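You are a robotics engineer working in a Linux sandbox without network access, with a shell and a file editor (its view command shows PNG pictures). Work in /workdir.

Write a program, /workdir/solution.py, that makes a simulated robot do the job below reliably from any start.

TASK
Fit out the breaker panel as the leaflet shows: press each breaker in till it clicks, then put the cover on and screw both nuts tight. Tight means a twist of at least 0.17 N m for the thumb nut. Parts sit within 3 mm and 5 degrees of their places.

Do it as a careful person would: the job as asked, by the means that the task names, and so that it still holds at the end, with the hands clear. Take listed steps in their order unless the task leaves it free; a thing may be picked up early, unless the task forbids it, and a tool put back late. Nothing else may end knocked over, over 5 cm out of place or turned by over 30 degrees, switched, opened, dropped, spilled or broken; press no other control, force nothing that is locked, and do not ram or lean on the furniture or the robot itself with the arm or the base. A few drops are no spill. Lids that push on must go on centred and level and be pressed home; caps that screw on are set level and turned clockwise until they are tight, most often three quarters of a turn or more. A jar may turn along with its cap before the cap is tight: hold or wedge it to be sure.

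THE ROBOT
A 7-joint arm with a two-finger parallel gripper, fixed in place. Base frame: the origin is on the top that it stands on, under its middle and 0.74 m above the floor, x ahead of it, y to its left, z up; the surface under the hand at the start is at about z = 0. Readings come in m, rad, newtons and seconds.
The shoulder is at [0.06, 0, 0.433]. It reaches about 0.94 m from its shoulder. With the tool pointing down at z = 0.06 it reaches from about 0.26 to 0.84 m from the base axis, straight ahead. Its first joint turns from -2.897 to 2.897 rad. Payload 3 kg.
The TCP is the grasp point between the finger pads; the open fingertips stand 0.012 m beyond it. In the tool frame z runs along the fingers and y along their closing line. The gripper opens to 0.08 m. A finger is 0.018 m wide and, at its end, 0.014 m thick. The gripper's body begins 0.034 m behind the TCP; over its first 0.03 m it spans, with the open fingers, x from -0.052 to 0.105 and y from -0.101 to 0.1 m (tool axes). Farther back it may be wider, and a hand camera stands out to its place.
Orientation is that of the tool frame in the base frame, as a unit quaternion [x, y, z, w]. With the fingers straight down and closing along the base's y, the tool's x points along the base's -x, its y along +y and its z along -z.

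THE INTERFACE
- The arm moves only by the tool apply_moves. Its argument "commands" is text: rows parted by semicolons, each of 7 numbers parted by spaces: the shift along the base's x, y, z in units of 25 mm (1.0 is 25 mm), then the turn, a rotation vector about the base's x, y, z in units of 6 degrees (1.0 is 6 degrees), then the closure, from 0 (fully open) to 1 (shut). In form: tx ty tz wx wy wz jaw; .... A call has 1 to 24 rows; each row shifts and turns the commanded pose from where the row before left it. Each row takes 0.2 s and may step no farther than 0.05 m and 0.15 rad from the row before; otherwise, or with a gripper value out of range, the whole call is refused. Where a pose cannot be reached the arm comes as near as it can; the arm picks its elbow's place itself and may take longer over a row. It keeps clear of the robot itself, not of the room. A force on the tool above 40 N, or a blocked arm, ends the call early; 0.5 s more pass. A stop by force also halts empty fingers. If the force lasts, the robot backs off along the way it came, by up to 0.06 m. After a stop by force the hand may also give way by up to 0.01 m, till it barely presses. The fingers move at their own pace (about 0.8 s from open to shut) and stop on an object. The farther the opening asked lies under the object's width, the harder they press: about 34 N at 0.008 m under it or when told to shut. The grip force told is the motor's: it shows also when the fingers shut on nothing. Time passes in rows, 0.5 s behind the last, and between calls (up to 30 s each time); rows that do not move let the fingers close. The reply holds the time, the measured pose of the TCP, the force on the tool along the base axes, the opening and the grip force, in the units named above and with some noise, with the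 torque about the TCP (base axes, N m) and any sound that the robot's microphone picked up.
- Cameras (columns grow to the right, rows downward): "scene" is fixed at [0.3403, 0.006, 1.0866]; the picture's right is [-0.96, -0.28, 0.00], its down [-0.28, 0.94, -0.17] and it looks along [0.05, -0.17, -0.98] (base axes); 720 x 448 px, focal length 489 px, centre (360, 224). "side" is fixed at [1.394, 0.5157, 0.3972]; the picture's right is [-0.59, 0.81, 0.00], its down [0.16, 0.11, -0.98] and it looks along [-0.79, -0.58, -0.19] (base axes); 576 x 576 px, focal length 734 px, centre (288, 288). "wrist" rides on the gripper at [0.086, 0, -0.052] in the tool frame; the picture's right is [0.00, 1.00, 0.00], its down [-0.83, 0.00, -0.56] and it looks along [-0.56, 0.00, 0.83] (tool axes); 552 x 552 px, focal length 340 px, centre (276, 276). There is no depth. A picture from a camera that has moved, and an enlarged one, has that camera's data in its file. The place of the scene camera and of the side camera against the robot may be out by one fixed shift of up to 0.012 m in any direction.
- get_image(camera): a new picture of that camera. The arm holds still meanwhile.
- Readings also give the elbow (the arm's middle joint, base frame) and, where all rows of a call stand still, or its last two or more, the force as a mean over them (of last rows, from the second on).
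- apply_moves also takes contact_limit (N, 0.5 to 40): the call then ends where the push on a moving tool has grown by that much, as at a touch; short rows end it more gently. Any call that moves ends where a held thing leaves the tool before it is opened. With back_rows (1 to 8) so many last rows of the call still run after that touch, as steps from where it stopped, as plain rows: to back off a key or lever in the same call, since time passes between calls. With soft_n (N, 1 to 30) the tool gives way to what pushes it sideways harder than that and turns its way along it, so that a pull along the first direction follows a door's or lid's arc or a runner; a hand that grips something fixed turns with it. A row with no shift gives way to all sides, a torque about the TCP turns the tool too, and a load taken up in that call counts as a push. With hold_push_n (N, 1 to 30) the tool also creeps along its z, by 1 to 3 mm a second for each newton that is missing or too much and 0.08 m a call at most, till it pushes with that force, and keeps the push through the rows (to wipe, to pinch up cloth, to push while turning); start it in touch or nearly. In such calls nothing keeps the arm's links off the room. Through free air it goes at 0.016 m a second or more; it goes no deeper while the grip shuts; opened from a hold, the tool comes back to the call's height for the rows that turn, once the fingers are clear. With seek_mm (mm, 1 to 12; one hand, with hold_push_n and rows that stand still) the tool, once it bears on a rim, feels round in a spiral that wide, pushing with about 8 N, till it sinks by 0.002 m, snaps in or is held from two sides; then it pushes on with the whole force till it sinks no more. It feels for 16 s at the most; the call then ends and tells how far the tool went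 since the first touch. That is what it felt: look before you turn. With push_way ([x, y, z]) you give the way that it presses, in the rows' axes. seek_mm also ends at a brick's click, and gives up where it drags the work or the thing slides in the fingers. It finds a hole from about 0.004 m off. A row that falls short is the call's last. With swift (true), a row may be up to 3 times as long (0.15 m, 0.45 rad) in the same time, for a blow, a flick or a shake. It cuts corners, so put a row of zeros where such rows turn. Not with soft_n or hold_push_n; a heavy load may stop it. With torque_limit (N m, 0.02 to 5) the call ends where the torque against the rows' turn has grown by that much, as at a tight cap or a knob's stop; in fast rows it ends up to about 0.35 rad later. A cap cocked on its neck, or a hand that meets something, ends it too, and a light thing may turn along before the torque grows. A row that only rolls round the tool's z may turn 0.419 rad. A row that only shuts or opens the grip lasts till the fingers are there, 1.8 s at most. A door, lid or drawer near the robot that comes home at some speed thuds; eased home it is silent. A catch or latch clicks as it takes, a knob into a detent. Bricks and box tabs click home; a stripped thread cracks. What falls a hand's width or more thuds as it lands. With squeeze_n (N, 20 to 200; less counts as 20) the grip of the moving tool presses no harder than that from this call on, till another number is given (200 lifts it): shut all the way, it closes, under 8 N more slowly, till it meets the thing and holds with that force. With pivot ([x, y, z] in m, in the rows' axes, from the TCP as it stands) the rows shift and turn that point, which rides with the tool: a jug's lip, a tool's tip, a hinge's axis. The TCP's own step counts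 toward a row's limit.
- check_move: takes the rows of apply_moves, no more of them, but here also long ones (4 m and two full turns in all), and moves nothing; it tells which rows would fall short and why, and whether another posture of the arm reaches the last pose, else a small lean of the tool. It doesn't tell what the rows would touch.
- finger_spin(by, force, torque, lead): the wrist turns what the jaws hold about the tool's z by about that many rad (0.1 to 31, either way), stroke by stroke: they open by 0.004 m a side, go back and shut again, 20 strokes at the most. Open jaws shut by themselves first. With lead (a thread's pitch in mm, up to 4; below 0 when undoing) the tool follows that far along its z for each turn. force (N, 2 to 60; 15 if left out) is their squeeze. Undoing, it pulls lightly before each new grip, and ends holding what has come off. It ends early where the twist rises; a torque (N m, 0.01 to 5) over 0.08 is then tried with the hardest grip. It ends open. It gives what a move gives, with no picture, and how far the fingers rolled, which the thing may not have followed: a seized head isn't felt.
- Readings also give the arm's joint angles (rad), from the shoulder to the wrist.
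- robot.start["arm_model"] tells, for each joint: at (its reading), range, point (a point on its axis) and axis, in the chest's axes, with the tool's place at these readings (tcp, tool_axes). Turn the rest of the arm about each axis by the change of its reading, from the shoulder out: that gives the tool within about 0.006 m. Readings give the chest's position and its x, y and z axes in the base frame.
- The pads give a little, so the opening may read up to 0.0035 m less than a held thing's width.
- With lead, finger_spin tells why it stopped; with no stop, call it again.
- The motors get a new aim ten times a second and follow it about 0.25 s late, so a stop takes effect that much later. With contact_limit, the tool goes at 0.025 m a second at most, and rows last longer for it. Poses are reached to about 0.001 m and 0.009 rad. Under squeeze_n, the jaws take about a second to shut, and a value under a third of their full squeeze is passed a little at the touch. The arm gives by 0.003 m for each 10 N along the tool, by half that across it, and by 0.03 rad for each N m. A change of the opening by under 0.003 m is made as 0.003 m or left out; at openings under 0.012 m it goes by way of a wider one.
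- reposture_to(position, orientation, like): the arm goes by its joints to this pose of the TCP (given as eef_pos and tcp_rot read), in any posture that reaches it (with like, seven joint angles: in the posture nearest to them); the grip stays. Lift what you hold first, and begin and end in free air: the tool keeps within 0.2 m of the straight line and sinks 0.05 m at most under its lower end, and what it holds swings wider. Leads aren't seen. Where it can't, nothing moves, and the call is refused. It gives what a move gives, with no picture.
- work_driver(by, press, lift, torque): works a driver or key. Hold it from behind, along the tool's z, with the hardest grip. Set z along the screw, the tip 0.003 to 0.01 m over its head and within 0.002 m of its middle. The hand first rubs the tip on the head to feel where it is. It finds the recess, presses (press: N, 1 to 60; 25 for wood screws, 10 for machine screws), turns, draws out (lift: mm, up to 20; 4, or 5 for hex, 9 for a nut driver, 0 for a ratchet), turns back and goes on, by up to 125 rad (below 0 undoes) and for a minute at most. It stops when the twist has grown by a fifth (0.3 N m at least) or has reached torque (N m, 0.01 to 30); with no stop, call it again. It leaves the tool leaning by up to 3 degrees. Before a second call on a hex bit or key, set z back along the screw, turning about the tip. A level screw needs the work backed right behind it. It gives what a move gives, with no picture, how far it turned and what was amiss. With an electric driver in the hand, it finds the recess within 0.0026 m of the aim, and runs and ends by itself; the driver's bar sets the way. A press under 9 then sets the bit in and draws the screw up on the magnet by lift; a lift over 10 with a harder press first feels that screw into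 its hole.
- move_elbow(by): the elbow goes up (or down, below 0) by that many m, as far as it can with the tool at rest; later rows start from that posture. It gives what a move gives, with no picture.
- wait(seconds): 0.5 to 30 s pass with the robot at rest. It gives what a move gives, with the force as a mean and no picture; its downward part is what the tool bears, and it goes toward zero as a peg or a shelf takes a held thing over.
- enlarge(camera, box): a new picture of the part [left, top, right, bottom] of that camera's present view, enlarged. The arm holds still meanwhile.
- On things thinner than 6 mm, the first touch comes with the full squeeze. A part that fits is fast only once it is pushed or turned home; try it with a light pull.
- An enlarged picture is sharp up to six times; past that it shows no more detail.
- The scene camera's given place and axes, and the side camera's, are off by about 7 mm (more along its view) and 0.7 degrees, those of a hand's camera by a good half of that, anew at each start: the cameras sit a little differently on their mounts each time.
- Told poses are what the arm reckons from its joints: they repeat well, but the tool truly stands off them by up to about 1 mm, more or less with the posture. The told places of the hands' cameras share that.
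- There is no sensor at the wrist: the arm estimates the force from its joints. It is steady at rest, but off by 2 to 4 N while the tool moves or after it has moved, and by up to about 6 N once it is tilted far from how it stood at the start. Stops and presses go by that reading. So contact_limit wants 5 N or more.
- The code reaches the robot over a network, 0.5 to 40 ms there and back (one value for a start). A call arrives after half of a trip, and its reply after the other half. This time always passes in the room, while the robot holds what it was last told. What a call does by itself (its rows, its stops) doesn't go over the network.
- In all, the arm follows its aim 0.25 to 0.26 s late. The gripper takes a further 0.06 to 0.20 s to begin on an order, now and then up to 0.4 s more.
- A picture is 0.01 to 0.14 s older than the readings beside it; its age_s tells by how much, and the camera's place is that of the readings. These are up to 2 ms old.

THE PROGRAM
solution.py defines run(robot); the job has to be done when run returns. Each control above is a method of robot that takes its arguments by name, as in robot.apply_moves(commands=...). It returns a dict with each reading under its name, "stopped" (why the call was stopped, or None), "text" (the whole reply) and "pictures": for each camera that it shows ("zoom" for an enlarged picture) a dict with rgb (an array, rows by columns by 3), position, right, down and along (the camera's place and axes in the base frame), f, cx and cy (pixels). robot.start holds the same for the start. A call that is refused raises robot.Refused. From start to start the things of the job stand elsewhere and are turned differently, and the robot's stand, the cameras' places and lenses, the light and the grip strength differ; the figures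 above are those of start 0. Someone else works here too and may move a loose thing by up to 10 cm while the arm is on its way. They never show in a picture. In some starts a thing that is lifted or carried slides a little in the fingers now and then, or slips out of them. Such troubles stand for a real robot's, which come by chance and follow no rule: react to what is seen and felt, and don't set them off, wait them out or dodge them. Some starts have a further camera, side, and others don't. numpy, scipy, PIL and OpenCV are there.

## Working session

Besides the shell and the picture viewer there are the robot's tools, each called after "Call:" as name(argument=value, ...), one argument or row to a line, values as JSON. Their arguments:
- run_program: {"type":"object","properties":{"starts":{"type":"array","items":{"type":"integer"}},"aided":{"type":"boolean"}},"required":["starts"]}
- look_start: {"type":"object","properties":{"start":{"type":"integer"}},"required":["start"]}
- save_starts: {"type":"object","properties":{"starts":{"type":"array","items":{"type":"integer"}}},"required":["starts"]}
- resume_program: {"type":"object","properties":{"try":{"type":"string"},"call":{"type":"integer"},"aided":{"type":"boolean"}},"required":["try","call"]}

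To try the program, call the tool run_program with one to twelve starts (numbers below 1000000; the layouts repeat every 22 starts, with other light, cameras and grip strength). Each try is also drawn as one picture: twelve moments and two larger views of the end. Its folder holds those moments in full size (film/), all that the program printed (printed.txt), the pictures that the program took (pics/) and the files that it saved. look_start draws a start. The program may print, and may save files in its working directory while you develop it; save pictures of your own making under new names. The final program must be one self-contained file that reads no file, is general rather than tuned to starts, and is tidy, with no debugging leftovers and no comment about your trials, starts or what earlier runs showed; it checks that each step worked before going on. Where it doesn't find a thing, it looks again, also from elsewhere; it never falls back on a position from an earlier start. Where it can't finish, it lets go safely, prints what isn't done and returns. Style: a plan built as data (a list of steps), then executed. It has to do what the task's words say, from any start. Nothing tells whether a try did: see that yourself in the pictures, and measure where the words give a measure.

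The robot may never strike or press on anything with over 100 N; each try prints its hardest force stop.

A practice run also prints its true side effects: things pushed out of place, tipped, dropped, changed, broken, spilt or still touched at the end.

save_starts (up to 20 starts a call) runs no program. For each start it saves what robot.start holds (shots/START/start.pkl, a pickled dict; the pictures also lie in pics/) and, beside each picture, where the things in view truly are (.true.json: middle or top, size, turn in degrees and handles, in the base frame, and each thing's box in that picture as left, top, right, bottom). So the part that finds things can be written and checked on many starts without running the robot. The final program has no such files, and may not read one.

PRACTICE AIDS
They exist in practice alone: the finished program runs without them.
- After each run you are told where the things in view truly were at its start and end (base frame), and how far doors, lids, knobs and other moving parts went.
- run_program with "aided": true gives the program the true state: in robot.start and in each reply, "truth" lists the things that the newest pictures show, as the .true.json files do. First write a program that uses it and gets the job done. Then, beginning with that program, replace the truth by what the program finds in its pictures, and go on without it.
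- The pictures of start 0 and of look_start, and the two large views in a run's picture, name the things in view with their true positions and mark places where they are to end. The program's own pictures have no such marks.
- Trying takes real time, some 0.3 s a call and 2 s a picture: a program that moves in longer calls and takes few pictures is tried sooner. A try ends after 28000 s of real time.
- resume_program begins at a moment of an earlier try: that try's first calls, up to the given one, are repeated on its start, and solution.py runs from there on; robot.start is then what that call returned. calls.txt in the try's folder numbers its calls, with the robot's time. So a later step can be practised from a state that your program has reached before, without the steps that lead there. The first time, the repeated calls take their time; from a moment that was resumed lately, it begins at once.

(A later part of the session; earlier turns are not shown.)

```bash
cd /workdir && cat src/h_parts.py src/j_bench.py
```

```text
# ---------------------------------------------------------------- finding and following the loose parts

@cache
def skin(kind):
    """Points on a part's surface, their normals scaled by area, and which of them are coloured."""
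    if kind == "nut":
        ways = np.array([(np.cos(angle), np.sin(angle), 0) for angle in np.arange(16) * np.pi / 8])
        bands = [(6.5, 14, 11 * Z), (10, 14, 15 * Z), (12.1, 11.5, 24 * ways), (12.1, 6.5, 24 * ways),
                 (10, 4, -20 * Z), (5, 0, -6 * Z), (6.5, 2, 10 * ways)]
        points = np.concatenate([ways * radius + z * Z for radius, z, _ in bands])
        normals = np.concatenate([normal + 0 * ways for _, _, normal in bands])
        return points * MM, normals * MM ** 2, np.ones(len(points), bool)
    if kind == "cover":
        pieces = [(box(*STICKER, 2, 2.1), 7 * MM, True), (box(-121, 40, -80, -24, 2, 2.1), 18 * MM, False),
                  (box(-121, 121, 24, 80, 2, 2.1), 18 * MM, False)]
    else:
        pieces = zip(SHAPES[kind].solids, (11 * MM, 6 * MM), (False, True))
    points, normals, coloured = [], [], []
    for solid, step, colour in pieces:
        counts = np.maximum(np.round((solid[1] - solid[0]) / step), 1)
        cell = (solid[1] - solid[0]) / counts
        for axis, side in [(2, 1)] if kind == "cover" else product(range(3), (0, 1)):
            ticks = [[solid[side, k]] if k == axis else solid[0, k] + (np.arange(counts[k]) + 0.5) * cell[k] for k in range(3)]
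            for point in product(*ticks):
                points.append(point)
                normals.append(np.eye(3)[axis] * (2 * side - 1) * cell.prod() / cell[axis])
                coloured.append(colour)
    return np.array(points), np.array(normals), np.array(coloured)


@cache
def rests(kind):
    """The poses in which a part may be let go on the table, with its middle over the origin; upright comes first.

    The hand can't turn a nut by a full quarter turn, so the nut falls the last bit by itself.
    """
    turns = [np.eye(4)] + ([turn(axis, angle * DEG) for axis in (Y, X) for angle in (-90, 90)] if kind in POLES
                           else [turn(Y, angle * DEG) for angle in (15, 105)])
    shape = SHAPES[kind]
    points = np.concatenate([corners(solid) for solid in shape.hull])
    return [shift(*-carry(each, shape.middle)[:2], -carry(each, points)[:, 2].min()) @ each for each in turns]


def colour_cast(views, panel):
    """The tint that the camera gives to the panel's grey walls and tray."""
    points = carry(panel, [(x, y, z) for x in np.linspace(-0.09, 0.09, 9) for y, z in
                           ((-0.02, TRAY_Z), (0, TRAY_Z), (-0.0781, 0.04), (-0.0749, 0.04), (0.0749, 0.04), (0.0781, 0.04))])
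    tints = [view.read(view.tint, view.project(points))[view.shows(points, [(panel, PANEL.solids)])] for view in views]
    return np.median(np.concatenate(tints), 0) * [0, 1, 1]


def exposure(view, kind, poses, blinds):
    """For each pose: the pixels of the part's skin points, the areas that they show, and those with nothing in the way."""
    points, normals, _ = skin(kind)
    spots = np.einsum("nij,kj->nki", poses[:, :3, :3], points) + poses[:, None, :3, 3]
    eyes = np.einsum("nji,nj->ni", poses[:, :3, :3], view.eye - poses[:, :3, 3])[:, None] + 0 * points
    depths = np.maximum((spots - view.eye) @ view.pose[:3, 2], 0.01)
    free = np.maximum(((eyes - points) * normals).sum(2), 0) * view.focal ** 2 / depths ** 3
    facing = free > 0
    free[facing] *= ~hidden(np.broadcast_to(points, eyes.shape)[facing], eyes[facing], SHAPES[kind].solids[:3])
    shown = free.copy()
    shown[free > 0] *= view.shows(spots[free > 0], blinds)
    return view.project(spots), shown, free


def likeness(view, kind, poses, blinds, sliver=3):
    """For each pose: how well the picture's colours suit the part, its share in sight, and its coloured area.

    A colour of which fewer pixels should show than a sliver has gets the benefit of the doubt.
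    """
    pixels, shown, free = exposure(view, kind, poses, blinds)
    coloured = skin(kind)[2]
    shares = [((view.read(view.colours[name], pixels) * shown)[:, which].sum(1) + sliver) / (shown[:, which].sum(1) + sliver)
              for name, which in ((kind, coloured), ("body", ~coloured)) if which.any()]
    return np.min(shares, 0), shown.sum(1) / (free.sum(1) + 1e-9), shown[:, coloured].sum(1)


def right_way_round(views, kind, pose, blinds):
    """A breaker's pose or its half turn, whichever suits its rivets, screws and toggle windows; and how clearly."""
    half, poles = SHAPES[kind].solids[0][1, 0] / MM, (np.arange(POLES[kind]) - (POLES[kind] - 1) / 2) * PITCH / MM
    marks = [((x, y, 44), (1, 1, 0)) for x in (-half, half) for y in (27, -12)]
    marks += [((x + aside, -30 + along, 52.5), (0.25, 0, 0)) for x in poles for aside, along in product((-1.8, 1.8), repeat=2)]
    marks += [((x + aside, 9.5, 65), (-0.3, 0, 0)) for x in poles for aside in (-2, 2)]
    points, weights = np.array([mark[0] for mark in marks]) * MM, np.array([mark[1] for mark in marks])
    here, there, evidence = carry(pose, points), carry(pose, points * [1, -1, 1]), 0
    for view in views:
        seen = np.logical_and(*(view.shows(spots, [(pose, SHAPES[kind].solids), *blinds]) for spots in (here, there)))
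        evidence += ((view.read(view.tint, view.project(here)) - view.read(view.tint, view.project(there))) * weights)[seen].sum()
    return (pose if evidence >= 0 else pose @ turn(Z, np.pi)), abs(evidence)


def best_of(results):
    """The best of some pairs of a merit and a pose."""
    return max(results, key=lambda result: result[0], default=(0.0, None))


def refine(view, kind, area, pose, blinds):
    """A part's pose fitted to the picture, with a merit from its edges, its colours and the size of its blob."""
    slack = leeway(0.01, 0.25 if kind in POLES else 1e-3, 1 * MM)
    found = fit([view], SHAPES[kind], pose, slack, blinds, 5 * MM)
    if kind in POLES:
        other, clearness = right_way_round([view], kind, found.pose, blinds)
        found = fit([view], SHAPES[kind], other if clearness > 0.3 else found.pose, slack, blinds, 2 * MM)
    (suits,), (share,), (size,) = likeness(view, kind, found.pose[None], blinds)
    merit = found.support * suits * min(size / area, area / (size + 1e-9)) ** 0.5 * ramp(share, 0.1, 0.4)
    if kind == "nut":
        hole, *face = view.read(view.tint, view.project(carry(found.pose, [(0, 0, NUT_HEIGHT), *skin(kind)[0][:16]])))[:, LIGHT]
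        merit *= ramp(np.median(face) - hole, 0, 0.25) * ramp(size / area, 0.55, 0.8)
    return merit, found.pose


def explain(view, kind, blob, level, blinds):
    """The part of this kind, resting on that level, that best explains a blob of its colour, with its merit."""
    centre, area = blob
    points, _, coloured = skin(kind)
    ways = product(rests(kind)[::2], range(0, 360, 10)) if kind in POLES else [(rests(kind)[0], 0)]
    poses = np.array([shift(z=level) @ turn(Z, yaw * DEG) @ rest for rest, yaw in ways])
    anchors = poses[:, :3, :3] @ points[coloured].mean(0) + poses[:, :3, 3]
    aims = view.on_level(np.tile(centre, (len(poses), 1)), anchors[:, 2:])
    poses[:, :3, 3] += aims - anchors
    for _ in range(2):
        pixels, shown, free = exposure(view, kind, poses, blinds)
        weights = (shown + 1e-3 * free + 1e-9)[:, coloured, None]
        poses[:, :3, 3] += aims - view.on_level((pixels[:, coloured] * weights).sum(1) / weights.sum(1), anchors[:, 2:])
    suits, _, expected = likeness(view, kind, poses, blinds)
    score = suits * np.minimum(expected / area, area / (expected + 1e-9)) ** 0.5
    best = 0.0, poses[0]
    for k in np.argsort(-score)[:6]:
        if score[k] > max(0.5, score.max() - 0.2) and best[0] < 0.75:
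            best = best_of([best, refine(view, kind, area, poses[k], blinds)])
    return best


def blobs(view, kind):
    """Middles and areas of the patches of this kind's colour that are about as big as a breaker's cap or a nut."""
    bridge = max(3, int(2 * MM * view.scale(view.on_level(view.size / 2, 0.02))) | 1)
    mask = cv2.morphologyEx((view.colours[kind] > 0.5).astype(np.uint8), cv2.MORPH_CLOSE, np.ones((bridge, bridge), np.uint8))
    _, _, stats, centres = cv2.connectedComponentsWithStats(mask)
    found = [(centre + 0.5, area) for centre, area in zip(centres[1:], stats[1:, cv2.CC_STAT_AREA]) if area > 30]
    return [(centre, area) for centre, area in found
            if 100 < area / (MM * view.scale(view.on_level(centre, 0.02))) ** 2 < 8000]


@dataclass
class Sight:
    """One view of something coloured."""
    view: View
    blob: tuple


def crossing(sights):
    """The point nearest to the sight lines, and the farthest that one of them passes from it."""
    eyes = np.array([sight.view.eye for sight in sights])
    ways = np.array([unit(sight.view.on_level(sight.blob[0], -1) - sight.view.eye) for sight in sights])
    across = np.eye(3) - ways[:, :, None] * ways[:, None]
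    point = np.linalg.solve(across.sum(0) + 1e-9 * np.eye(3), np.einsum("nij,nj->i", across, eyes))
    return point, np.linalg.norm(np.einsum("nij,nj->ni", across, point - eyes), axis=1).max()


def groupings(sights):
    """The sets of sights, from different views, that may show one and the same thing; the largest first."""
    groups = []
    for count in (3, 2):
        for group in combinations(sights, count):
            apart_views = len({id(sight.view) for sight in group}) == count
            known = any(all(any(sight is other for other in larger) for sight in group) for larger in groups)
            if apart_views and not known and crossing(group)[1] < 10 * MM:
                groups.append(group)
    return groups


def centred(sights, kind, poses, blinds):
    """The poses shifted so that their colour shows where the blobs are, and how well they then explain these."""
    coloured, point = skin(kind)[2], crossing(sights)[0]
    slopes = np.hstack([(sight.view.project(point + MM * np.eye(3)) - sight.view.project(point)) / MM for sight in sights])
    misses = []
    for sight in sights:
        pixels, shown, free = exposure(sight.view, kind, poses, blinds)
        weights = (shown + 1e-3 * free + 1e-9)[:, coloured, None]
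        misses.append(sight.blob[0] - (pixels[:, coloured] * weights).sum(1) / weights.sum(1))
    poses = poses.copy()
    poses[:, :3, 3] += np.hstack(misses) @ np.linalg.pinv(slopes)
    return poses, suiting(sights, kind, poses, blinds)


def suiting(sights, kind, poses, blinds):
    """For each pose, how well it explains the colours and the sizes of the blobs."""
    scores = []
    for sight in sights:
        suits, _, expected = likeness(sight.view, kind, poses, blinds)
        scores.append(suits * np.minimum(expected / sight.blob[1], sight.blob[1] / (expected + 1e-9)) ** 0.5)
    return np.mean(scores, 0)


def distinct(poses, scores, angle, count):
    """The best of the poses, no two of them turned alike."""
    chosen = []
    for pose in poses[np.argsort(-scores)[:40 * count]]:
        if len(chosen) < count and all(apart(pose, other)[1] > angle for other in chosen):
            chosen.append(pose)
    return np.array(chosen)


def swung(pose, pivot, swing):
    """The pose turned by a rotation vector about one of its own points."""
    return nudged(pose @ shift(*pivot), np.r_[0, 0, 0, swing]) @ shift(*-pivot)


def swing_to_level(kind, pose):
    """The least turn that lays a part on one of its faces."""
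    up = max((side * axis for axis in pose[:3, :3].T[2 * (kind not in POLES):] for side in (-1, 1)), key=lambda axis: axis[2])
    return np.cross(up, Z) / np.sinc(np.arccos(min(up[2], 1)) / np.pi)


def tumbled(views, sights, kind, blinds):
    """The pose, however the part lies, that best explains blobs seen from several sides, with its merit."""
    points, _, coloured = skin(kind)
    spot, random = points[coloured].mean(0), np.random.default_rng(0)
    poses = np.array([frame(crossing(sights)[0], axes) @ shift(*-spot) for axes in Rotation.random(2000, random).as_matrix()])
    for spread in (9 * DEG, 4 * DEG, 2 * DEG):
        poses, scores = centred(sights, kind, poses, blinds)
        poses = np.array([swung(pose, spot, swing) for pose in distinct(poses, scores, 20 * DEG, 24)
                          for swing in [np.zeros(3), *random.normal(0, spread, (20, 3))]])
    poses, scores = centred(sights, kind, poses, blinds)
    if scores.max() < 0.5:
        return 0.0, poses[0]

    def tried(pose):
        slack = leeway(10 * MM, 8 * DEG, 10 * MM, 8 * DEG)
        found = fit(views, SHAPES[kind], pose, slack, blinds, (10 if kind == "cover" else 3) * MM)
        if kind in POLES:
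            found = fit(views, SHAPES[kind], right_way_round(views, kind, found.pose, blinds)[0], slack, blinds, 2 * MM)
        return found.support * suiting(sights, kind, found.pose[None], blinds)[0], found.pose

    starts = list(distinct(poses, scores, 20 * DEG, 16))
    starts += [swung(pose, spot, swing) for pose in starts for swing in [swing_to_level(kind, pose)] if swing @ swing < 0.15]
    results = [tried(pose) for pose in starts]
    for spread in (5 * DEG, 3 * DEG, 2 * DEG):
        merit, pose = best_of(results)
        results += [tried(swung(pose, spot, swing)) for swing in random.normal(0, spread, (8 * (merit < 0.7), 3))]
    merit, pose = best_of(results)
    dbg('    tumbled', scores.max(), sorted([round(float(result[0]), 2) for result in results])[::-1][:8])
    return merit, settled(views, kind, pose, blinds)


def settled(views, kind, pose, blinds):
    """The pose fitted once more; it is made level if the pictures agree with that."""
    shape = SHAPES[kind]
    free = fit(views, shape, pose, leeway(5 * MM, 4 * DEG, 5 * MM, 4 * DEG), blinds, 2 * MM)
    swing = swing_to_level(kind, free.pose)
    if np.linalg.norm(swing) > (15 if kind == "nut" else 1 if kind == "cover" else 5) * DEG:
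        return free.pose
    level = fit(views, shape, swung(free.pose, shape.middle, swing), leeway(5 * MM, 4 * DEG, 5 * MM, 0.05 * DEG), blinds, 2 * MM)
    return level.pose if level.support > free.support - 0.08 else free.pose


# ---------------------------------------------------------------- what is known of the table

@dataclass(eq=False)
class Part:
    kind: str
    pose: np.ndarray
    quality: float = 0.0       # of the sighting that gave the pose
    seen: int = 0              # the number of the last picture that showed it
    doubts: int = 0            # pictures since then that should have shown it
    fitted: bool = False
    astray: bool = False       # it does not lie flat on the table, so one picture does not tell its pose
    rechecked: bool = False    # it was sought afresh just now, and found where it was believed to be

    @property
    def shape(self):
        return SHAPES[self.kind]

    @property
    def middle(self):
        return carry(self.pose, self.shape.middle)


class Bench:
    """The panel, the leaflet and the parts, as they were last seen."""

    def __init__(self):
        self.panel = np.eye(4)
        self.sighted = self.panel        # the panel as the wrist camera sees it from the arm's present posture
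        self.leaflet = None
        self.cover_rest = []             # the block under the cover, once the cover is off it
        self.bumps = []                  # where something unseen was felt
        self.parts = []
        self.pictures = 0
        self.edges = None                # of the table, as the equations of lines

    @property
    def level(self):
        return self.panel[2, 3]

    def loose(self, kind):
        return [part for part in self.parts if part.kind == kind and not part.fitted]

    def part_in(self, seat):
        return next((part for part in self.parts if near(part.pose, self.panel @ seat, 10 * MM, np.pi)), None)

    def intruders(self):
        """The loose parts that lie in the panel or on it."""
        return [part for part in self.parts if not part.fitted
                and (np.abs(carry(inverse(self.panel), part.middle)[:2]) < PANEL.hull[4][1, :2]).all()]

    def missing(self):
        return [kind for kind, count in KIT.items() if sum(part.kind == kind for part in self.parts) < count]

    def surroundings(self):
        """The leaflet, the wall behind it, and the ends of the table, where other work stands."""
        if self.leaflet is None:
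            leaflet, hull = self.panel @ shift(y=0.11) @ LEAFLET_LEAN, [box(-400, 400, -4, 307, -150, 4)]
        else:
            leaflet, hull = self.leaflet, LEAFLET.hull
        wall = carry(inverse(self.panel) @ leaflet, (0, 0.303, 0))[1] / MM + 20
        return [(leaflet, hull), (self.panel, [box(-1500, 1500, wall, 900, 0, 1000), box(390, 1500, -150, 900, 0, 56),
                                               box(560, 1500, -150, 900, 0, 280), box(-1500, -500, -100, 900, 0, 60)])]

    def obstacles(self, *without, table=True):
        parts = [(part.pose, part.shape.hull) for part in self.parts if part not in without]
        return Obstacles([(np.eye(4), FIXTURES[0 if table else 1:]), (self.panel, PANEL.hull),
                          *self.surroundings(), *self.cover_rest, *self.bumps, *parts])

    def blinds(self, *without):
        """What may hide things from a camera."""
        things = [(np.eye(4), FIXTURES[2:]), (self.panel, PANEL.solids[:5])]
        things += [] if self.leaflet is None else [(self.leaflet, LEAFLET.solids)]
        return things + [(part.pose, part.shape.solids) for part in self.parts if part not in without]

    def on_table(self, point, slack=0.0):
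        """Whether a point lies where the kit's parts can be: before the wall and short of the other work."""
        x, y, _ = carry(inverse(self.panel), point)
        return -0.48 < x < 0.34 + slack and -0.48 < y < 0.3

    def depth(self, points):
        """How far inside the table's edges points lie."""
        return -(points[..., :2] @ self.edges[:, :2].T + self.edges[:, 2]).max(-1)

    def trace_table(self, views):
        """Find the table's edges: its top reaches as far as it looks the way it does round the panel and the parts."""
        ticks = np.arange(-0.6, 0.5, 0.01)
        points = carry(self.panel, [(x, y, 0) for x in ticks for y in ticks])
        known = np.array([np.zeros(3), *carry(self.panel, corners(PANEL.hull[4])), *(part.middle for part in self.parts)])
        self.edges = ConvexHull(known[:, :2]).equations
        among = self.depth(points) > 0
        seen = np.array([view.shows(points, self.blinds()) for view in views])
        tints = np.array([view.read(view.tint, view.project(points)) for view in views])
        alike = seen & (np.abs(tints - np.median(tints[seen & among], 0)) < (0.55, 0.3, 0.15)).all(2)
        mask = (among | (2 * alike.sum(0) > seen.sum(0))).reshape(len(ticks), -1).astype(np.uint8)
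        labels = cv2.connectedComponents(cv2.morphologyEx(mask, cv2.MORPH_OPEN, np.ones((5, 5), np.uint8)))[1].ravel()
        top = points[np.isin(labels, labels[among & (labels > 0)])]
        self.edges = ConvexHull(np.r_[known, top][:, :2]).equations

    def may_lie(self, kind, pose):
        """Whether a part at this pose on the table would stay out of the panel."""
        return Obstacles([(self.panel, PANEL.hull[:5])]).clearance(pose, SHAPES[kind].hull)[0] > -6 * MM

    def take_in(self, view, enlarge, kinds):
        """Bring these kinds of part up to date from a wrist picture; enlarge(point, size) gives a closer view."""
        self.pictures += 1
        for kind in kinds:
            if kind == "cover":
                self.follow_cover(view)
                continue
            for blob in blobs(view, kind):
                self.follow_blob(view, kind, blob, enlarge)
            for part in self.loose(kind):
                if part.seen < self.pictures:
                    self.follow_edges(view, part)
        self.weed_out()

    def weed_out(self):
        """Forget the less certain of two parts in one place, and those that the kit has too few of."""
        kept = []
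        for part in sorted(self.parts, key=lambda part: (not part.fitted, part.doubts, -part.seen, -part.quality)):
            double = any(np.linalg.norm(part.middle - other.middle) < 12 * MM and "cover" not in (part.kind, other.kind)
                         for other in kept)
            if part.fitted or not double and sum(other.kind == part.kind for other in kept) < KIT[part.kind]:
                kept.append(part)
        self.parts = kept

    def follow_edges(self, view, part):
        """Confirm, doubt or forget a part that its colour did not show."""
        blinds, sharpness = self.blinds(part), view.scale(part.middle)
        (suits,), (share,), _ = likeness(view, part.kind, part.pose[None], blinds, (9 * MM * sharpness) ** 2)
        if share < 0.6 or sharpness < 700 or unit(view.eye - part.middle)[2] < 0.25:
            return
        found = fit([view], part.shape, part.pose, leeway(5 * MM, 0.1 if part.kind in POLES else 1e-3, 1 * MM), blinds)
        if suits < 0.3:
            self.parts.remove(part)
        elif suits < 0.6 or found.support < (0.45 if part.astray else 0.6):
            part.doubts += 1
        elif sharpness > 1300:
            part.pose, part.seen, part.doubts = found.pose, self.pictures, 0

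    def owner(self, view, kind, pixel):
        """The known part of this kind whose colour should show at the pixel."""
        points, _, coloured = skin(kind)
        misses = {part: np.linalg.norm(view.project(carry(part.pose, points[coloured])) - pixel, axis=1).min()
                  / view.scale(part.middle) for part in self.parts if part.kind == kind}
        return min((part for part in misses if misses[part] < 10 * MM), key=misses.get, default=None)

    def follow_blob(self, view, kind, blob, enlarge):
        part = self.owner(view, kind, blob[0])
        blinds = self.blinds(part)
        spot = view.on_level(blob[0], 0.06 if kind in POLES else 0.009)
        if part.fitted if part else not (self.on_table(spot) and view.shows(spot[None], blinds)[0]):
            return
        merit, pose = refine(view, kind, blob[1], part.pose, blinds) if part else (0.0, None)
        if merit < 0.6 and not (part and part.astray):
            merit, pose = best_of([(merit + 0.05, pose), explain(view, kind, blob, self.level, blinds)])
        if merit < 0.3:
            return
        middle = carry(pose, SHAPES[kind].middle)
        sharpness = view.scale(middle)
        known = part and near(part.pose, pose, 5 * MM, 8 * DEG)
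        if not known and (part and part.astray or not self.may_lie(kind, pose)):
            return
        if not known and sharpness < 2000:
            close = enlarge(middle, 0.16 if kind in POLES else 0.08)
            sharpness = close.scale(middle)
            points, _, coloured = skin(kind)
            expected = close.project(carry(pose, points[coloured].mean(0)))
            blob = min(blobs(close, kind), key=lambda each: np.linalg.norm(each[0] - expected) / each[1] ** 0.5, default=None)
            if blob is None:
                return
            merit, pose = refine(close, kind, blob[1], pose, blinds)
            if merit < 0.7:
                merit, pose = best_of([(merit, pose), explain(close, kind, blob, self.level, blinds)])
        if not known and merit < 0.5:
            return
        if part is None:
            part = Part(kind, pose)
            self.parts.append(part)
        quality = merit * min(sharpness, 2000) / 2000
        if not known or quality > 0.7 * part.quality:
            part.pose, part.quality = pose, quality
        part.seen, part.doubts = self.pictures, 0

    def strays(self, view, kind):
        """The blobs of this kind's colour that belong to no known part, nor to the leaflet."""
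        alike = [other for other in KIT if view.colours[other] is view.colours[kind]]
        leaflet = [] if self.leaflet is None else [(self.leaflet, LEAFLET.solids)]
        return [blob for blob in blobs(view, kind) for spot in [view.on_level(blob[0], self.level + 0.03)]
                if self.on_table(spot, 0.15 * (kind == "cover")) and view.shows(spot[None], leaflet)[0]
                and not any(self.owner(view, other, blob[0]) for other in alike)]

    def make_out(self, views, kind):
        """Add the part of this kind that these views, taken from several sides, show in any pose; gives it or None."""
        sights = [Sight(view, blob) for view in views for blob in self.strays(view, kind)]
        groups = [group for group in groupings(sights) if -5 * MM < crossing(group)[0][2] - self.level < 0.16]
        dbg('   groups', len(sights), [(len(group), crossing(group)[0].round(3)) for group in groups])
        merit, pose = best_of(tumbled(views, group, kind, self.blinds()) for group in groups[:4])
        if merit < 0.42:
            return None
        flat_down = any(pose[2, :3] @ rest[2, :3] > 0.9995 and abs(pose[2, 3] - self.level - rest[2, 3]) < 2 * MM for rest in rests(kind))
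        self.parts.append(Part(kind, pose, 1.0, self.pictures, astray=not flat_down))
        dbg('   made out', kind, merit, flat_down, self.parts[-1].middle, np.degrees(np.arccos(min(1, pose[2, 2]))))
        return self.parts[-1]

    def follow_cover(self, view):
        part = next((part for part in self.parts if part.kind == "cover"), None)
        blinds = self.blinds(part)
        if part and (part.fitted or view.shows(carry(part.pose, COVER.edges).mean(1), blinds).mean() < 0.5):
            return
        found = search([view], COVER, part.pose, leeway(0.01, 0.05, 3 * MM, 1 * DEG), blinds, (4,)) if part else Fit(np.eye(4))
        around = carry(self.panel, (0.25, 0, 0))
        if found.support < 0.75 and view.shows(around[None])[0] and not (part and part.astray):
            found = best_fit([found, find_cover(view, around, blinds)])
        if found.support > 0.6 and found.points > 150:
            if part is None:
                part = Part("cover", found.pose)
                self.parts.append(part)
            if found.support > min(0.8, part.quality) or not near(found.pose, part.pose, 20 * MM, 10 * DEG):
                part.pose, part.quality = found.pose, found.support
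            part.seen = self.pictures
```

```bash
cd /workdir && cat src/k_survey.py src/l_plan.py
```

```text
# ---------------------------------------------------------------- getting to know the table

STEEP, SLANT = (17, 34), (-15, -5)      # leans of the hand, in degrees, for a look from above and from the side


def go_and_look(hand, bench, target, distance, pitches=STEEP, unlike=()):
    """A wrist picture of a point from about that far and from another side than some earlier views, or None."""
    aim = CAMERA[:3, :3] @ unit((0, -0.12, 1))
    tools = np.array([turn(Z, yaw * DEG) @ DOWN @ turn(Y, pitch * DEG) for yaw in range(0, 360, 30) for pitch in pitches])
    ways = tools[:, :3, :3] @ aim
    eyes = target - distance * ways
    tools[:, :3, 3] = eyes - tools[:, :3, :3] @ CAMERA[:3, 3]
    obstacles = bench.obstacles()
    joints, strain = hand.arm.postures(tools, obstacles, ROOM)
    cost = strain + 0.3 * np.abs(joints - hand.joints).sum(1) + np.where(hand.clearance(joints, obstacles) > ROOM, 0, np.inf)
    for view in unlike:
        cost += 12 * ramp(-np.linalg.norm(ways - unit(target - view.eye), axis=1), -0.6, 0)
    for k, eye in enumerate(eyes):
        cost[k] += 6 * any(hidden(carry(inverse(pose), [target]), carry(inverse(pose), eye), solids)[0]
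                           for pose, solids in bench.blinds()[:3])
    if not np.isfinite(cost.min()):
        return None
    hand.travel(joints[cost.argmin()], obstacles)
    return hand.look()


def lookout(hand, bearing):
    """The posture with the hand drawn in and raised, towards a bearing."""
    tool = shift(*hand.arm.points[0][:2]) @ turn(Z, bearing) @ shift(0.33, 0, 0.42) @ DOWN
    return hand.arm.solve(tool, np.r_[bearing, hand.joints[1:6], 0])[0][0]


def locate_panel(hand):
    """The panel's rough pose, from the fixed cameras or else from the wrist, with the arm at several bearings."""
    found = find_panel(View(hand.robot.start["pictures"]["scene"]))
    fixtures, first = Obstacles([(np.eye(4), FIXTURES)]), hand.joints[0]
    hand.travel(lookout(hand, first), fixtures)
    for bearing in sorted(np.arange(-135, 46, 45) * DEG, key=lambda angle: abs(angle - first)):
        if found.support > 0.68:
            break
        hand.travel(lookout(hand, bearing), fixtures)
        scene = View(hand.robot.get_image(camera="scene")["pictures"]["scene"])
        found = best_fit([found, find_panel(scene), find_panel(hand.look())])
    if found.support < 0.55:
        raise Trouble("the panel was not found")
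    return levelled(found.pose)


def spin_over_panel(hand, bench):
    """Pictures from above the panel, with only the last joint turned between them."""
    obstacles = bench.obstacles()
    tools = [bench.panel @ shift(0, -0.015, 0.22) @ turn(Z, yaw) @ DOWN for yaw in np.arange(4) * np.pi / 2]
    joints, strain = hand.arm.postures(tools, obstacles)
    if not np.isfinite(strain.min()):
        raise Trouble("the panel is out of reach")
    views = []
    for spin in np.linspace(hand.arm.high[6] - 0.4, hand.arm.low[6] + 0.4, 4):
        hand.travel(np.r_[joints[strain.argmin(), :6], spin], obstacles)
        views.append(hand.look())
    return views


def meet_panel(hand, bench):
    """Find the panel with the wrist camera and calibrate that on it; gives the pictures."""
    for distance in (0.4, 0.33, 0.46):
        view = go_and_look(hand, bench, bench.panel[:3, 3], distance)
        found = find_panel(view) if view else Fit(bench.panel)
        dbg('far look', found.support, mm(inverse(bench.panel) @ found.pose))
        if found.support > 0.6:
            bench.panel = levelled(found.pose)
            views = [view, *spin_over_panel(hand, bench)]
            mount, panel, agreeing = calibrate(views, bench.panel)
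            if agreeing >= 3:
                hand.mount, bench.panel = mount, panel
                return views
    raise Trouble("the pictures of the panel disagree")


def observe(hand, bench, view, sought=None):
    """Bring the bench up to date from a wrist picture, but for a kind of part that is being sought."""
    bench.take_in(view, lambda point, size: hand.zoom(view, point, size), [kind for kind in KIT if kind != sought])


def survey(hand, bench):
    """Find the panel, calibrate the wrist camera on it, and find the leaflet and the loose parts."""
    bench.panel = locate_panel(hand)
    views = meet_panel(hand, bench)
    hand.cast = colour_cast(views, bench.panel)
    for x, y in ((0, 0.13), (0.25, -0.02), (0.02, -0.2), (-0.24, -0.15), (-0.22, 0.08)):
        view = go_and_look(hand, bench, carry(bench.panel, (x, y, 0)), 0.36)
        if view:
            views.append(view)
            if bench.leaflet is None:
                found = find_leaflet(views, bench.panel)
                bench.leaflet = found.pose if found.support > 0.5 else None
            observe(hand, bench, view)
    hand.mount, bench.panel, agreeing = calibrate(views, bench.panel)
    dbg('calibrated', agreeing, mm(hand.mount), mm(bench.panel))
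    take_stock(hand, bench)
    bench.trace_table(views)
    dbg('missing', bench.missing())


def study(hand, bench, kind, place):
    """Look at a place from several sides for a part that lies there anyhow; gives the part or None."""
    views = []
    for distance, pitches in ((0.23, (5, *STEEP)), (0.28, SLANT)):
        for _ in range(3):
            view = go_and_look(hand, bench, place, 0.32 if kind == "cover" else distance, pitches, views)
            if view:
                views.append(hand.zoom(view, place, 0.11) if kind == "nut" else view)
        part = bench.make_out(views, kind)
        if part:
            return part
    return None


def hunt(hand, bench, kind, around):
    """Look the table over, beginning at a point, for one more part of this kind; gives the part or None."""
    around = np.r_[around[:2], bench.level + 0.03]
    spots = carry(bench.panel, [(x, y, 0) for x in (-0.36, -0.18, 0, 0.2) for y in (-0.33, -0.16, 0, 0.14)])
    spots = sorted(spots, key=lambda spot: np.linalg.norm(spot - around))
    views, tried = [], []
    for pitches, spot in [(STEEP, around), *[(SLANT, around)] * 2, *product((STEEP, SLANT), spots)]:
        view = go_and_look(hand, bench, spot, 0.32, pitches, views[-2:] if pitches is SLANT else ())
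        if view is None:
            continue
        views.append(view)
        observe(hand, bench, view, kind)
        places = [view.on_level(pixel, around[2]) for pixel, _ in bench.strays(view, kind)]
        for place in sorted(places, key=lambda place: np.linalg.norm(place - around))[:3]:
            if all(np.linalg.norm(place - other) > 0.03 for other in tried):
                tried.append(place)
                part = study(hand, bench, kind, place)
                if part:
                    return part
    return None


def take_stock(hand, bench):
    """Hunt for the parts of the kit that are not known to be anywhere."""
    for kind in KIT:
        while kind in bench.missing() and hunt(hand, bench, kind, carry(bench.panel, (-0.1, -0.1, 0))):
            pass


def look_again(hand, bench, part):
    """Forget a part and find it afresh."""
    if part in bench.parts:
        bench.parts.remove(part)
    found = hunt(hand, bench, part.kind, part.middle) if part.kind in bench.missing() else None
    if found:
        found.rechecked = near(found.pose, part.pose, 4 * MM, np.pi if part.kind == "nut" else 4 * DEG)
    return found


# ---------------------------------------------------------------- choosing grips and places

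LIFT = 50 * MM


@dataclass
class Hold:
    """A grip on a part at some pose, with the posture that reaches it."""
    grip: Grip
    pose: np.ndarray
    cost: float
    joints: np.ndarray = None
    roll: float = 0.0      # of the closing line against the part

    @property
    def tool(self):
        return self.pose @ self.grip.pose @ turn(X, self.roll) if self.roll else self.pose @ self.grip.pose


@dataclass
class Manner:
    """How freely the fingers go round a part."""
    play: float
    margin: float
    fine: bool = False
    rolls: tuple = (0.0,)


EASY = Manner(14 * MM, 2.5 * MM)
MANNERS = [EASY, Manner(11 * MM, 2 * MM, True), Manner(7 * MM, 0.8 * MM, True),
           Manner(14 * MM, 1.5 * MM, True, (-10 * DEG, -5 * DEG, 5 * DEG, 10 * DEG))]


def one_for_each_direction(holds):
    best = {}
    for hold in sorted(holds, key=lambda hold: hold.cost):
        best.setdefault((hold.grip.width, hold.roll, *hold.grip.pose[:3, 1:3].round(2).flat), hold)
    return list(best.values())


def fitting_grips(kind):
    """The grips in which a part goes into its place."""
    if kind == "cover":
        holds = [Hold(grip, np.eye(4), grip.cost + 4 * (1 + grip.pose[2, 2])) for grip in grips(kind) if grip.pose[2, 2] < -0.8]
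        return [replace(hold.grip, cost=hold.cost) for along in np.array([0, -7.5, 7.5, -12.5, 12.5]) * MM
                for hold in one_for_each_direction(hold for hold in holds if abs(hold.tool[0, 3] - along) < MM)]
    if kind == "nut":
        return [grip for grip in grips(kind) if grip.pose[2, 2] < -0.999]
    return [Grip(shift(z=SHOULDER_Z + TIP + 2.5 * MM) @ turn(Z, yaw) @ DOWN, 44 * MM, cost)
            for yaw, cost in ((np.pi, 0), (0, 0.5))]


def standing_grips(choice, rest):
    """Those of the grips in which a part can be set down in this way of lying."""
    return [grip for grip in choice if rest[2, :3] @ grip.pose[:3, 2] < -0.3 and lowest(rest @ grip.pose, grip.hand)[0] > 2.5 * MM]


@cache
def turning_grips(kind, way, fine=False):
    return standing_grips(grips(kind, fine), rests(kind)[way])


def righting_grips(kind, way):
    """The best grips that take a part from this way of lying and can stand it upright, or a nut more nearly so."""
    rest, best = rests(kind)[way], {}
    choice = standing_grips(turning_grips(kind, 0 if kind in POLES else way), rest)
    for grip in sorted(choice, key=lambda grip: grip.cost + 2 * grip.pose[2, 2]):
        if grip.width < 70 * MM and rest[2, :3] @ grip.pose[:3, 2] < -0.6:
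            best.setdefault(tuple(np.sign(grip.pose[:3, 1].round(1))), grip)
    return list(best.values())


def lowest(tools, solids):
    points = np.concatenate([corners(solid) for solid in solids])
    tools = np.reshape(tools, (-1, 4, 4))
    return (tools[:, 2, :3] @ points.T).min(1) + tools[:, 2, 3]


def with_room(holds, obstacles, level, margin=EASY.margin):
    """The holds that leave the hand clear, there and on its ways in and out, dearer the tighter they are."""
    clear = []
    for opening in {(hold.grip.width, hold.grip.play) for hold in holds}:
        group = [hold for hold in holds if (hold.grip.width, hold.grip.play) == opening]
        hand, tools = group[0].grip.hand, np.array([hold.tool for hold in group])
        height = lowest(tools, hand) - level
        room = np.where((height > 2.2 * MM) & (tools[:, 2, 2] < -0.3), FAR, 0)
        for before, after, spare in ((np.eye(4), np.eye(4), 0), (np.eye(4), shift(z=-HOVER), 2 * margin),
                                     (np.eye(4), shift(z=-HOVER / 3), 0), (shift(z=LIFT), np.eye(4), margin)):
            some = room > margin
            room[some] = np.minimum(room[some], obstacles.clearance(before @ tools[some] @ after, hand) - spare)
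        clear += [replace(hold, cost=hold.cost + 2 * ramp(-gap, -12 * MM, 0) ** 2 + 0.5 * ramp(-low, -5 * MM, -2 * MM))
                  for hold, gap, low in zip(group, room, height) if gap > margin]
    return sorted(clear, key=lambda hold: hold.cost)


def in_reach(arm, holds, obstacles):
    """The holds that the arm reaches, with their postures, dearer the more awkward those are."""
    if not holds:
        return []
    tools = np.array([hold.tool for hold in holds])
    joints, strain = arm.postures(tools, obstacles, onward=(tools @ shift(z=-HOVER), shift(z=LIFT) @ tools))
    return sorted((replace(hold, cost=hold.cost + extra, joints=posture)
                   for hold, posture, extra in zip(holds, joints, strain) if np.isfinite(extra)), key=lambda hold: hold.cost)


def holds_on(arm, bench, part, choice, manner):
    """How the part can be taken where it lies: the best hold for each direction of the hand."""
    holds = [Hold(replace(grip, play=manner.play), part.pose, grip.cost + 10 * abs(roll), roll=roll)
             for grip in choice for roll in manner.rolls
             if part.pose[2, :3] @ grip.pose[:3, 2] < -0.55 and not (roll and grip.width + manner.play > FULL_GAP)]
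    spare = arm.spare_reach(np.reshape([hold.tool for hold in holds], (-1, 4, 4)))
    holds = [replace(hold, cost=hold.cost + 2 * ramp(-reach, -20 * MM, 0)) for hold, reach in zip(holds, spare) if reach > 2.5 * MM]
    holds = with_room(holds, bench.obstacles(part, table=False), bench.level, manner.margin)
    return in_reach(arm, one_for_each_direction(holds), bench.obstacles(part))


def grips_for_seat(arm, bench, kind, seat):
    """The fitting grips in which the arm reaches this seat, dearer the more awkward they are there."""
    if kind == "nut":
        return fitting_grips(kind)
    obstacles = bench.obstacles(*bench.loose(kind))
    holds = [Hold(grip, bench.panel @ seat, grip.cost) for grip in fitting_grips(kind)]
    holds = [hold for hold in holds if obstacles.clearance(hold.tool, hold.grip.hand)[0] > 1.5 * MM]
    return [replace(hold.grip, cost=hold.cost) for hold in in_reach(arm, holds, obstacles)]


def free_spots(arm, bench, part, shun=None):
    """Roomy places well inside the table, apart from each other, that the arm reaches with ease."""
    grid = carry(bench.panel, [(x, y, 0.012) for x in np.arange(-0.36, 0.2, 0.015) for y in np.arange(-0.36, 0.2, 0.015)])
    grid = grid[bench.depth(grid) > 0.07]
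    obstacles = bench.obstacles(part, table=False)
    room = np.minimum(*(obstacles.distances(grid + rise * Z).min(1) for rise in (0, 0.04)))
    radius = np.linalg.norm(grid[:, :2] - arm.points[0][:2], axis=1)
    cost = 40 * np.maximum(0.14 - room, 0) + 10 * np.maximum(np.abs(radius - 0.5) - 0.08, 0)
    cost += np.linalg.norm(grid - part.middle, axis=1) + 25 * np.maximum(BRINK - bench.depth(grid), 0)
    cost[room < (0.04 if part.kind == "nut" else 0.062)] = np.inf
    if shun is not None:
        cost[np.linalg.norm(grid - shun, axis=1) < 0.17] = np.inf
    spots = []
    while len(spots) < 8 and np.isfinite(cost.min()):
        spots.append((shift(*grid[cost.argmin(), :2], bench.level), cost.min()))
        cost[np.linalg.norm(grid - grid[cost.argmin()], axis=1) < 0.05] = np.inf
    return spots


def best_set_down(arm, bench, part, picks, rest, onward, shun=None):
    """The best pair of holds that puts the part down in that rest where one of the onward grips can take it."""
    things, obstacles = bench.obstacles(part, table=False), bench.obstacles(part)
    picks = [pick for pick in picks if standing_grips([pick.grip], rest)][:6]
    if not picks or not onward:
        return None
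    poses = [(spot @ turn(Z, yaw * DEG) @ rest, cost) for spot, cost in free_spots(arm, bench, part, shun) for yaw in range(0, 360, 20)]
    takes = with_room([Hold(grip, pose, cost + grip.cost) for pose, cost in poses for grip in onward], things, bench.level)
    takes = list({id(hold.pose): hold for hold in reversed(in_reach(arm, takes[:160], obstacles))}.values())
    pick_of = {id(pick.grip): pick for pick in picks}
    puts = with_room([Hold(pick.grip, take.pose, pick.cost + take.cost + 0.5 * apart(pick.pose, take.pose)[1])
                      for pick in picks for take in takes], things, bench.level)
    for first in range(0, min(len(puts), 450), 150):
        reached = in_reach(arm, puts[first:first + 150], obstacles)
        if reached:
            put = min(reached, key=lambda put: put.cost + 0.15 * np.abs(put.joints - pick_of[id(put.grip)].joints).sum())
            return pick_of[id(put.grip)], put
    return None


def plan_shift(arm, bench, part, onward, manner, upright, shun=None):
    """A pick and a set-down, either upright for one of the onward grips or lying where it can be stood up; or None."""
    ways = rests(part.kind)
    lying = sorted(range(1, len(ways)), key=lambda way: -ways[way][2, :3] @ part.pose[2, :3])[:3]
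    if part.kind == "nut":
        lying = [way for way in range(1, len(ways)) if ways[way][2, 2] > part.pose[2, 2] + 0.3]
    for way in [0] if upright else lying:
        picks = holds_on(arm, bench, part, turning_grips(part.kind, way, manner.fine), manner)
        after = righting_grips(part.kind, way) if way else onward
        if picks and way and part.kind in POLES:
            after = [grip for grip in after
                     if best_set_down(arm, bench, part, [replace(picks[0], grip=grip)], ways[0], onward, shun)]
        plan = best_set_down(arm, bench, part, picks, ways[way], after, shun)
        if plan:
            return plan
    return None


def clear_away(arm, bench, others):
    """One of these parts, each given with a place to be shunned, with its hold and its set-down; or None."""
    for manner, (other, place), upright in product(MANNERS, others, (True, False)):
        plan = other.kind != "cover" and plan_shift(arm, bench, other, fitting_grips(other.kind), manner, upright, place)
        if plan:
            return other, *plan
    return None


def free_slides(bench, part):
    """The level shifts by which a part can be slid without meeting anything or nearing the table's edge."""
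    slides = np.array([[shift(length * np.cos(angle), length * np.sin(angle)) for length in np.arange(0, 85, 6) * MM]
                       for angle in np.arange(16) * np.pi / 8])
    room = bench.obstacles(part, table=False).clearance(shift(z=10 * MM) @ slides @ part.pose, part.shape.hull).reshape(16, -1)
    inside = bench.depth(slides[..., :3, 3] + part.middle)
    free = np.minimum.accumulate((room > min(room[0, 0] - MM, MM)) & (inside > min(inside[0, 0] - MM, 0.06)), axis=1)
    return slides[:, 2::2][free[:, 2::2]]


def plan_drag(arm, bench, part, manner):
    """A hold of the shut fingertips on a lying part, and the shift that brings it to where it can be taken; or None."""
    things, obstacles, body = bench.obstacles(part, table=False), bench.obstacles(part), part.shape.hull[0]
    axis = np.abs(part.pose[2, :3]).argmax()
    if abs(part.pose[2, axis]) < 0.9 or part.kind == "cover" or part.kind in POLES and part.pose[2, 2] > 0.9:
        return None
    top = carry(part.pose, body.mean(0)) + (body[1, axis] - body[0, axis]) / 2 / abs(part.pose[2, axis]) * Z
    tips = [Grip(inverse(part.pose) @ flat(*top[:2], yaw * DEG, top[2] + TIP) @ DOWN @ turn(Y, lean * DEG), 0, abs(lean) / 20, 0)
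            for yaw in range(0, 360, 15) for lean in (0, -15, 15)]
    touches = in_reach(arm, with_room([Hold(tip, part.pose, tip.cost) for tip in tips], things, bench.level), obstacles)
    choice = {id(grip): replace(grip, play=manner.play) for way in range(len(rests(part.kind)))
              for grip in turning_grips(part.kind, way, manner.fine) if part.pose[2, :3] @ grip.pose[:3, 2] < -0.8}
    ends = with_room([Hold(grip, slide @ part.pose, grip.cost + 10 * np.linalg.norm(slide[:3, 3]))
                      for slide in free_slides(bench, part) for grip in choice.values()], things, bench.level, manner.margin)
    for end, touch in product(in_reach(arm, ends[:200], obstacles), touches):
        track = [between(part.pose, end.pose, share) @ touch.grip.pose for share in (0.25, 0.5, 0.75, 1)]
        if things.clearance(track, touch.grip.hand).min() > EASY.margin:
            return touch, end.pose @ inverse(part.pose)
    return None


def next_move(arm, bench, parts, choice):
    """The part to take next and its hold; with a set-down, if it has to be shifted or is a neighbour in the way."""
    for manner in MANNERS:
        for part in parts:
            holds = holds_on(arm, bench, part, choice, manner)
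            if holds:
                return part, holds[0], None
        for upright, part in product((True, False), parts):
            plan = part.kind != "cover" and plan_shift(arm, bench, part, choice, manner, upright)
            if plan:
                return part, *plan
    pairs = [(np.linalg.norm(other.middle - part.middle), other, part.middle) for part in parts for other in bench.parts
             if other not in parts and not other.fitted]
    return clear_away(arm, bench, [pair[1:] for pair in sorted(pairs, key=lambda pair: pair[0]) if pair[0] < 0.15])
```

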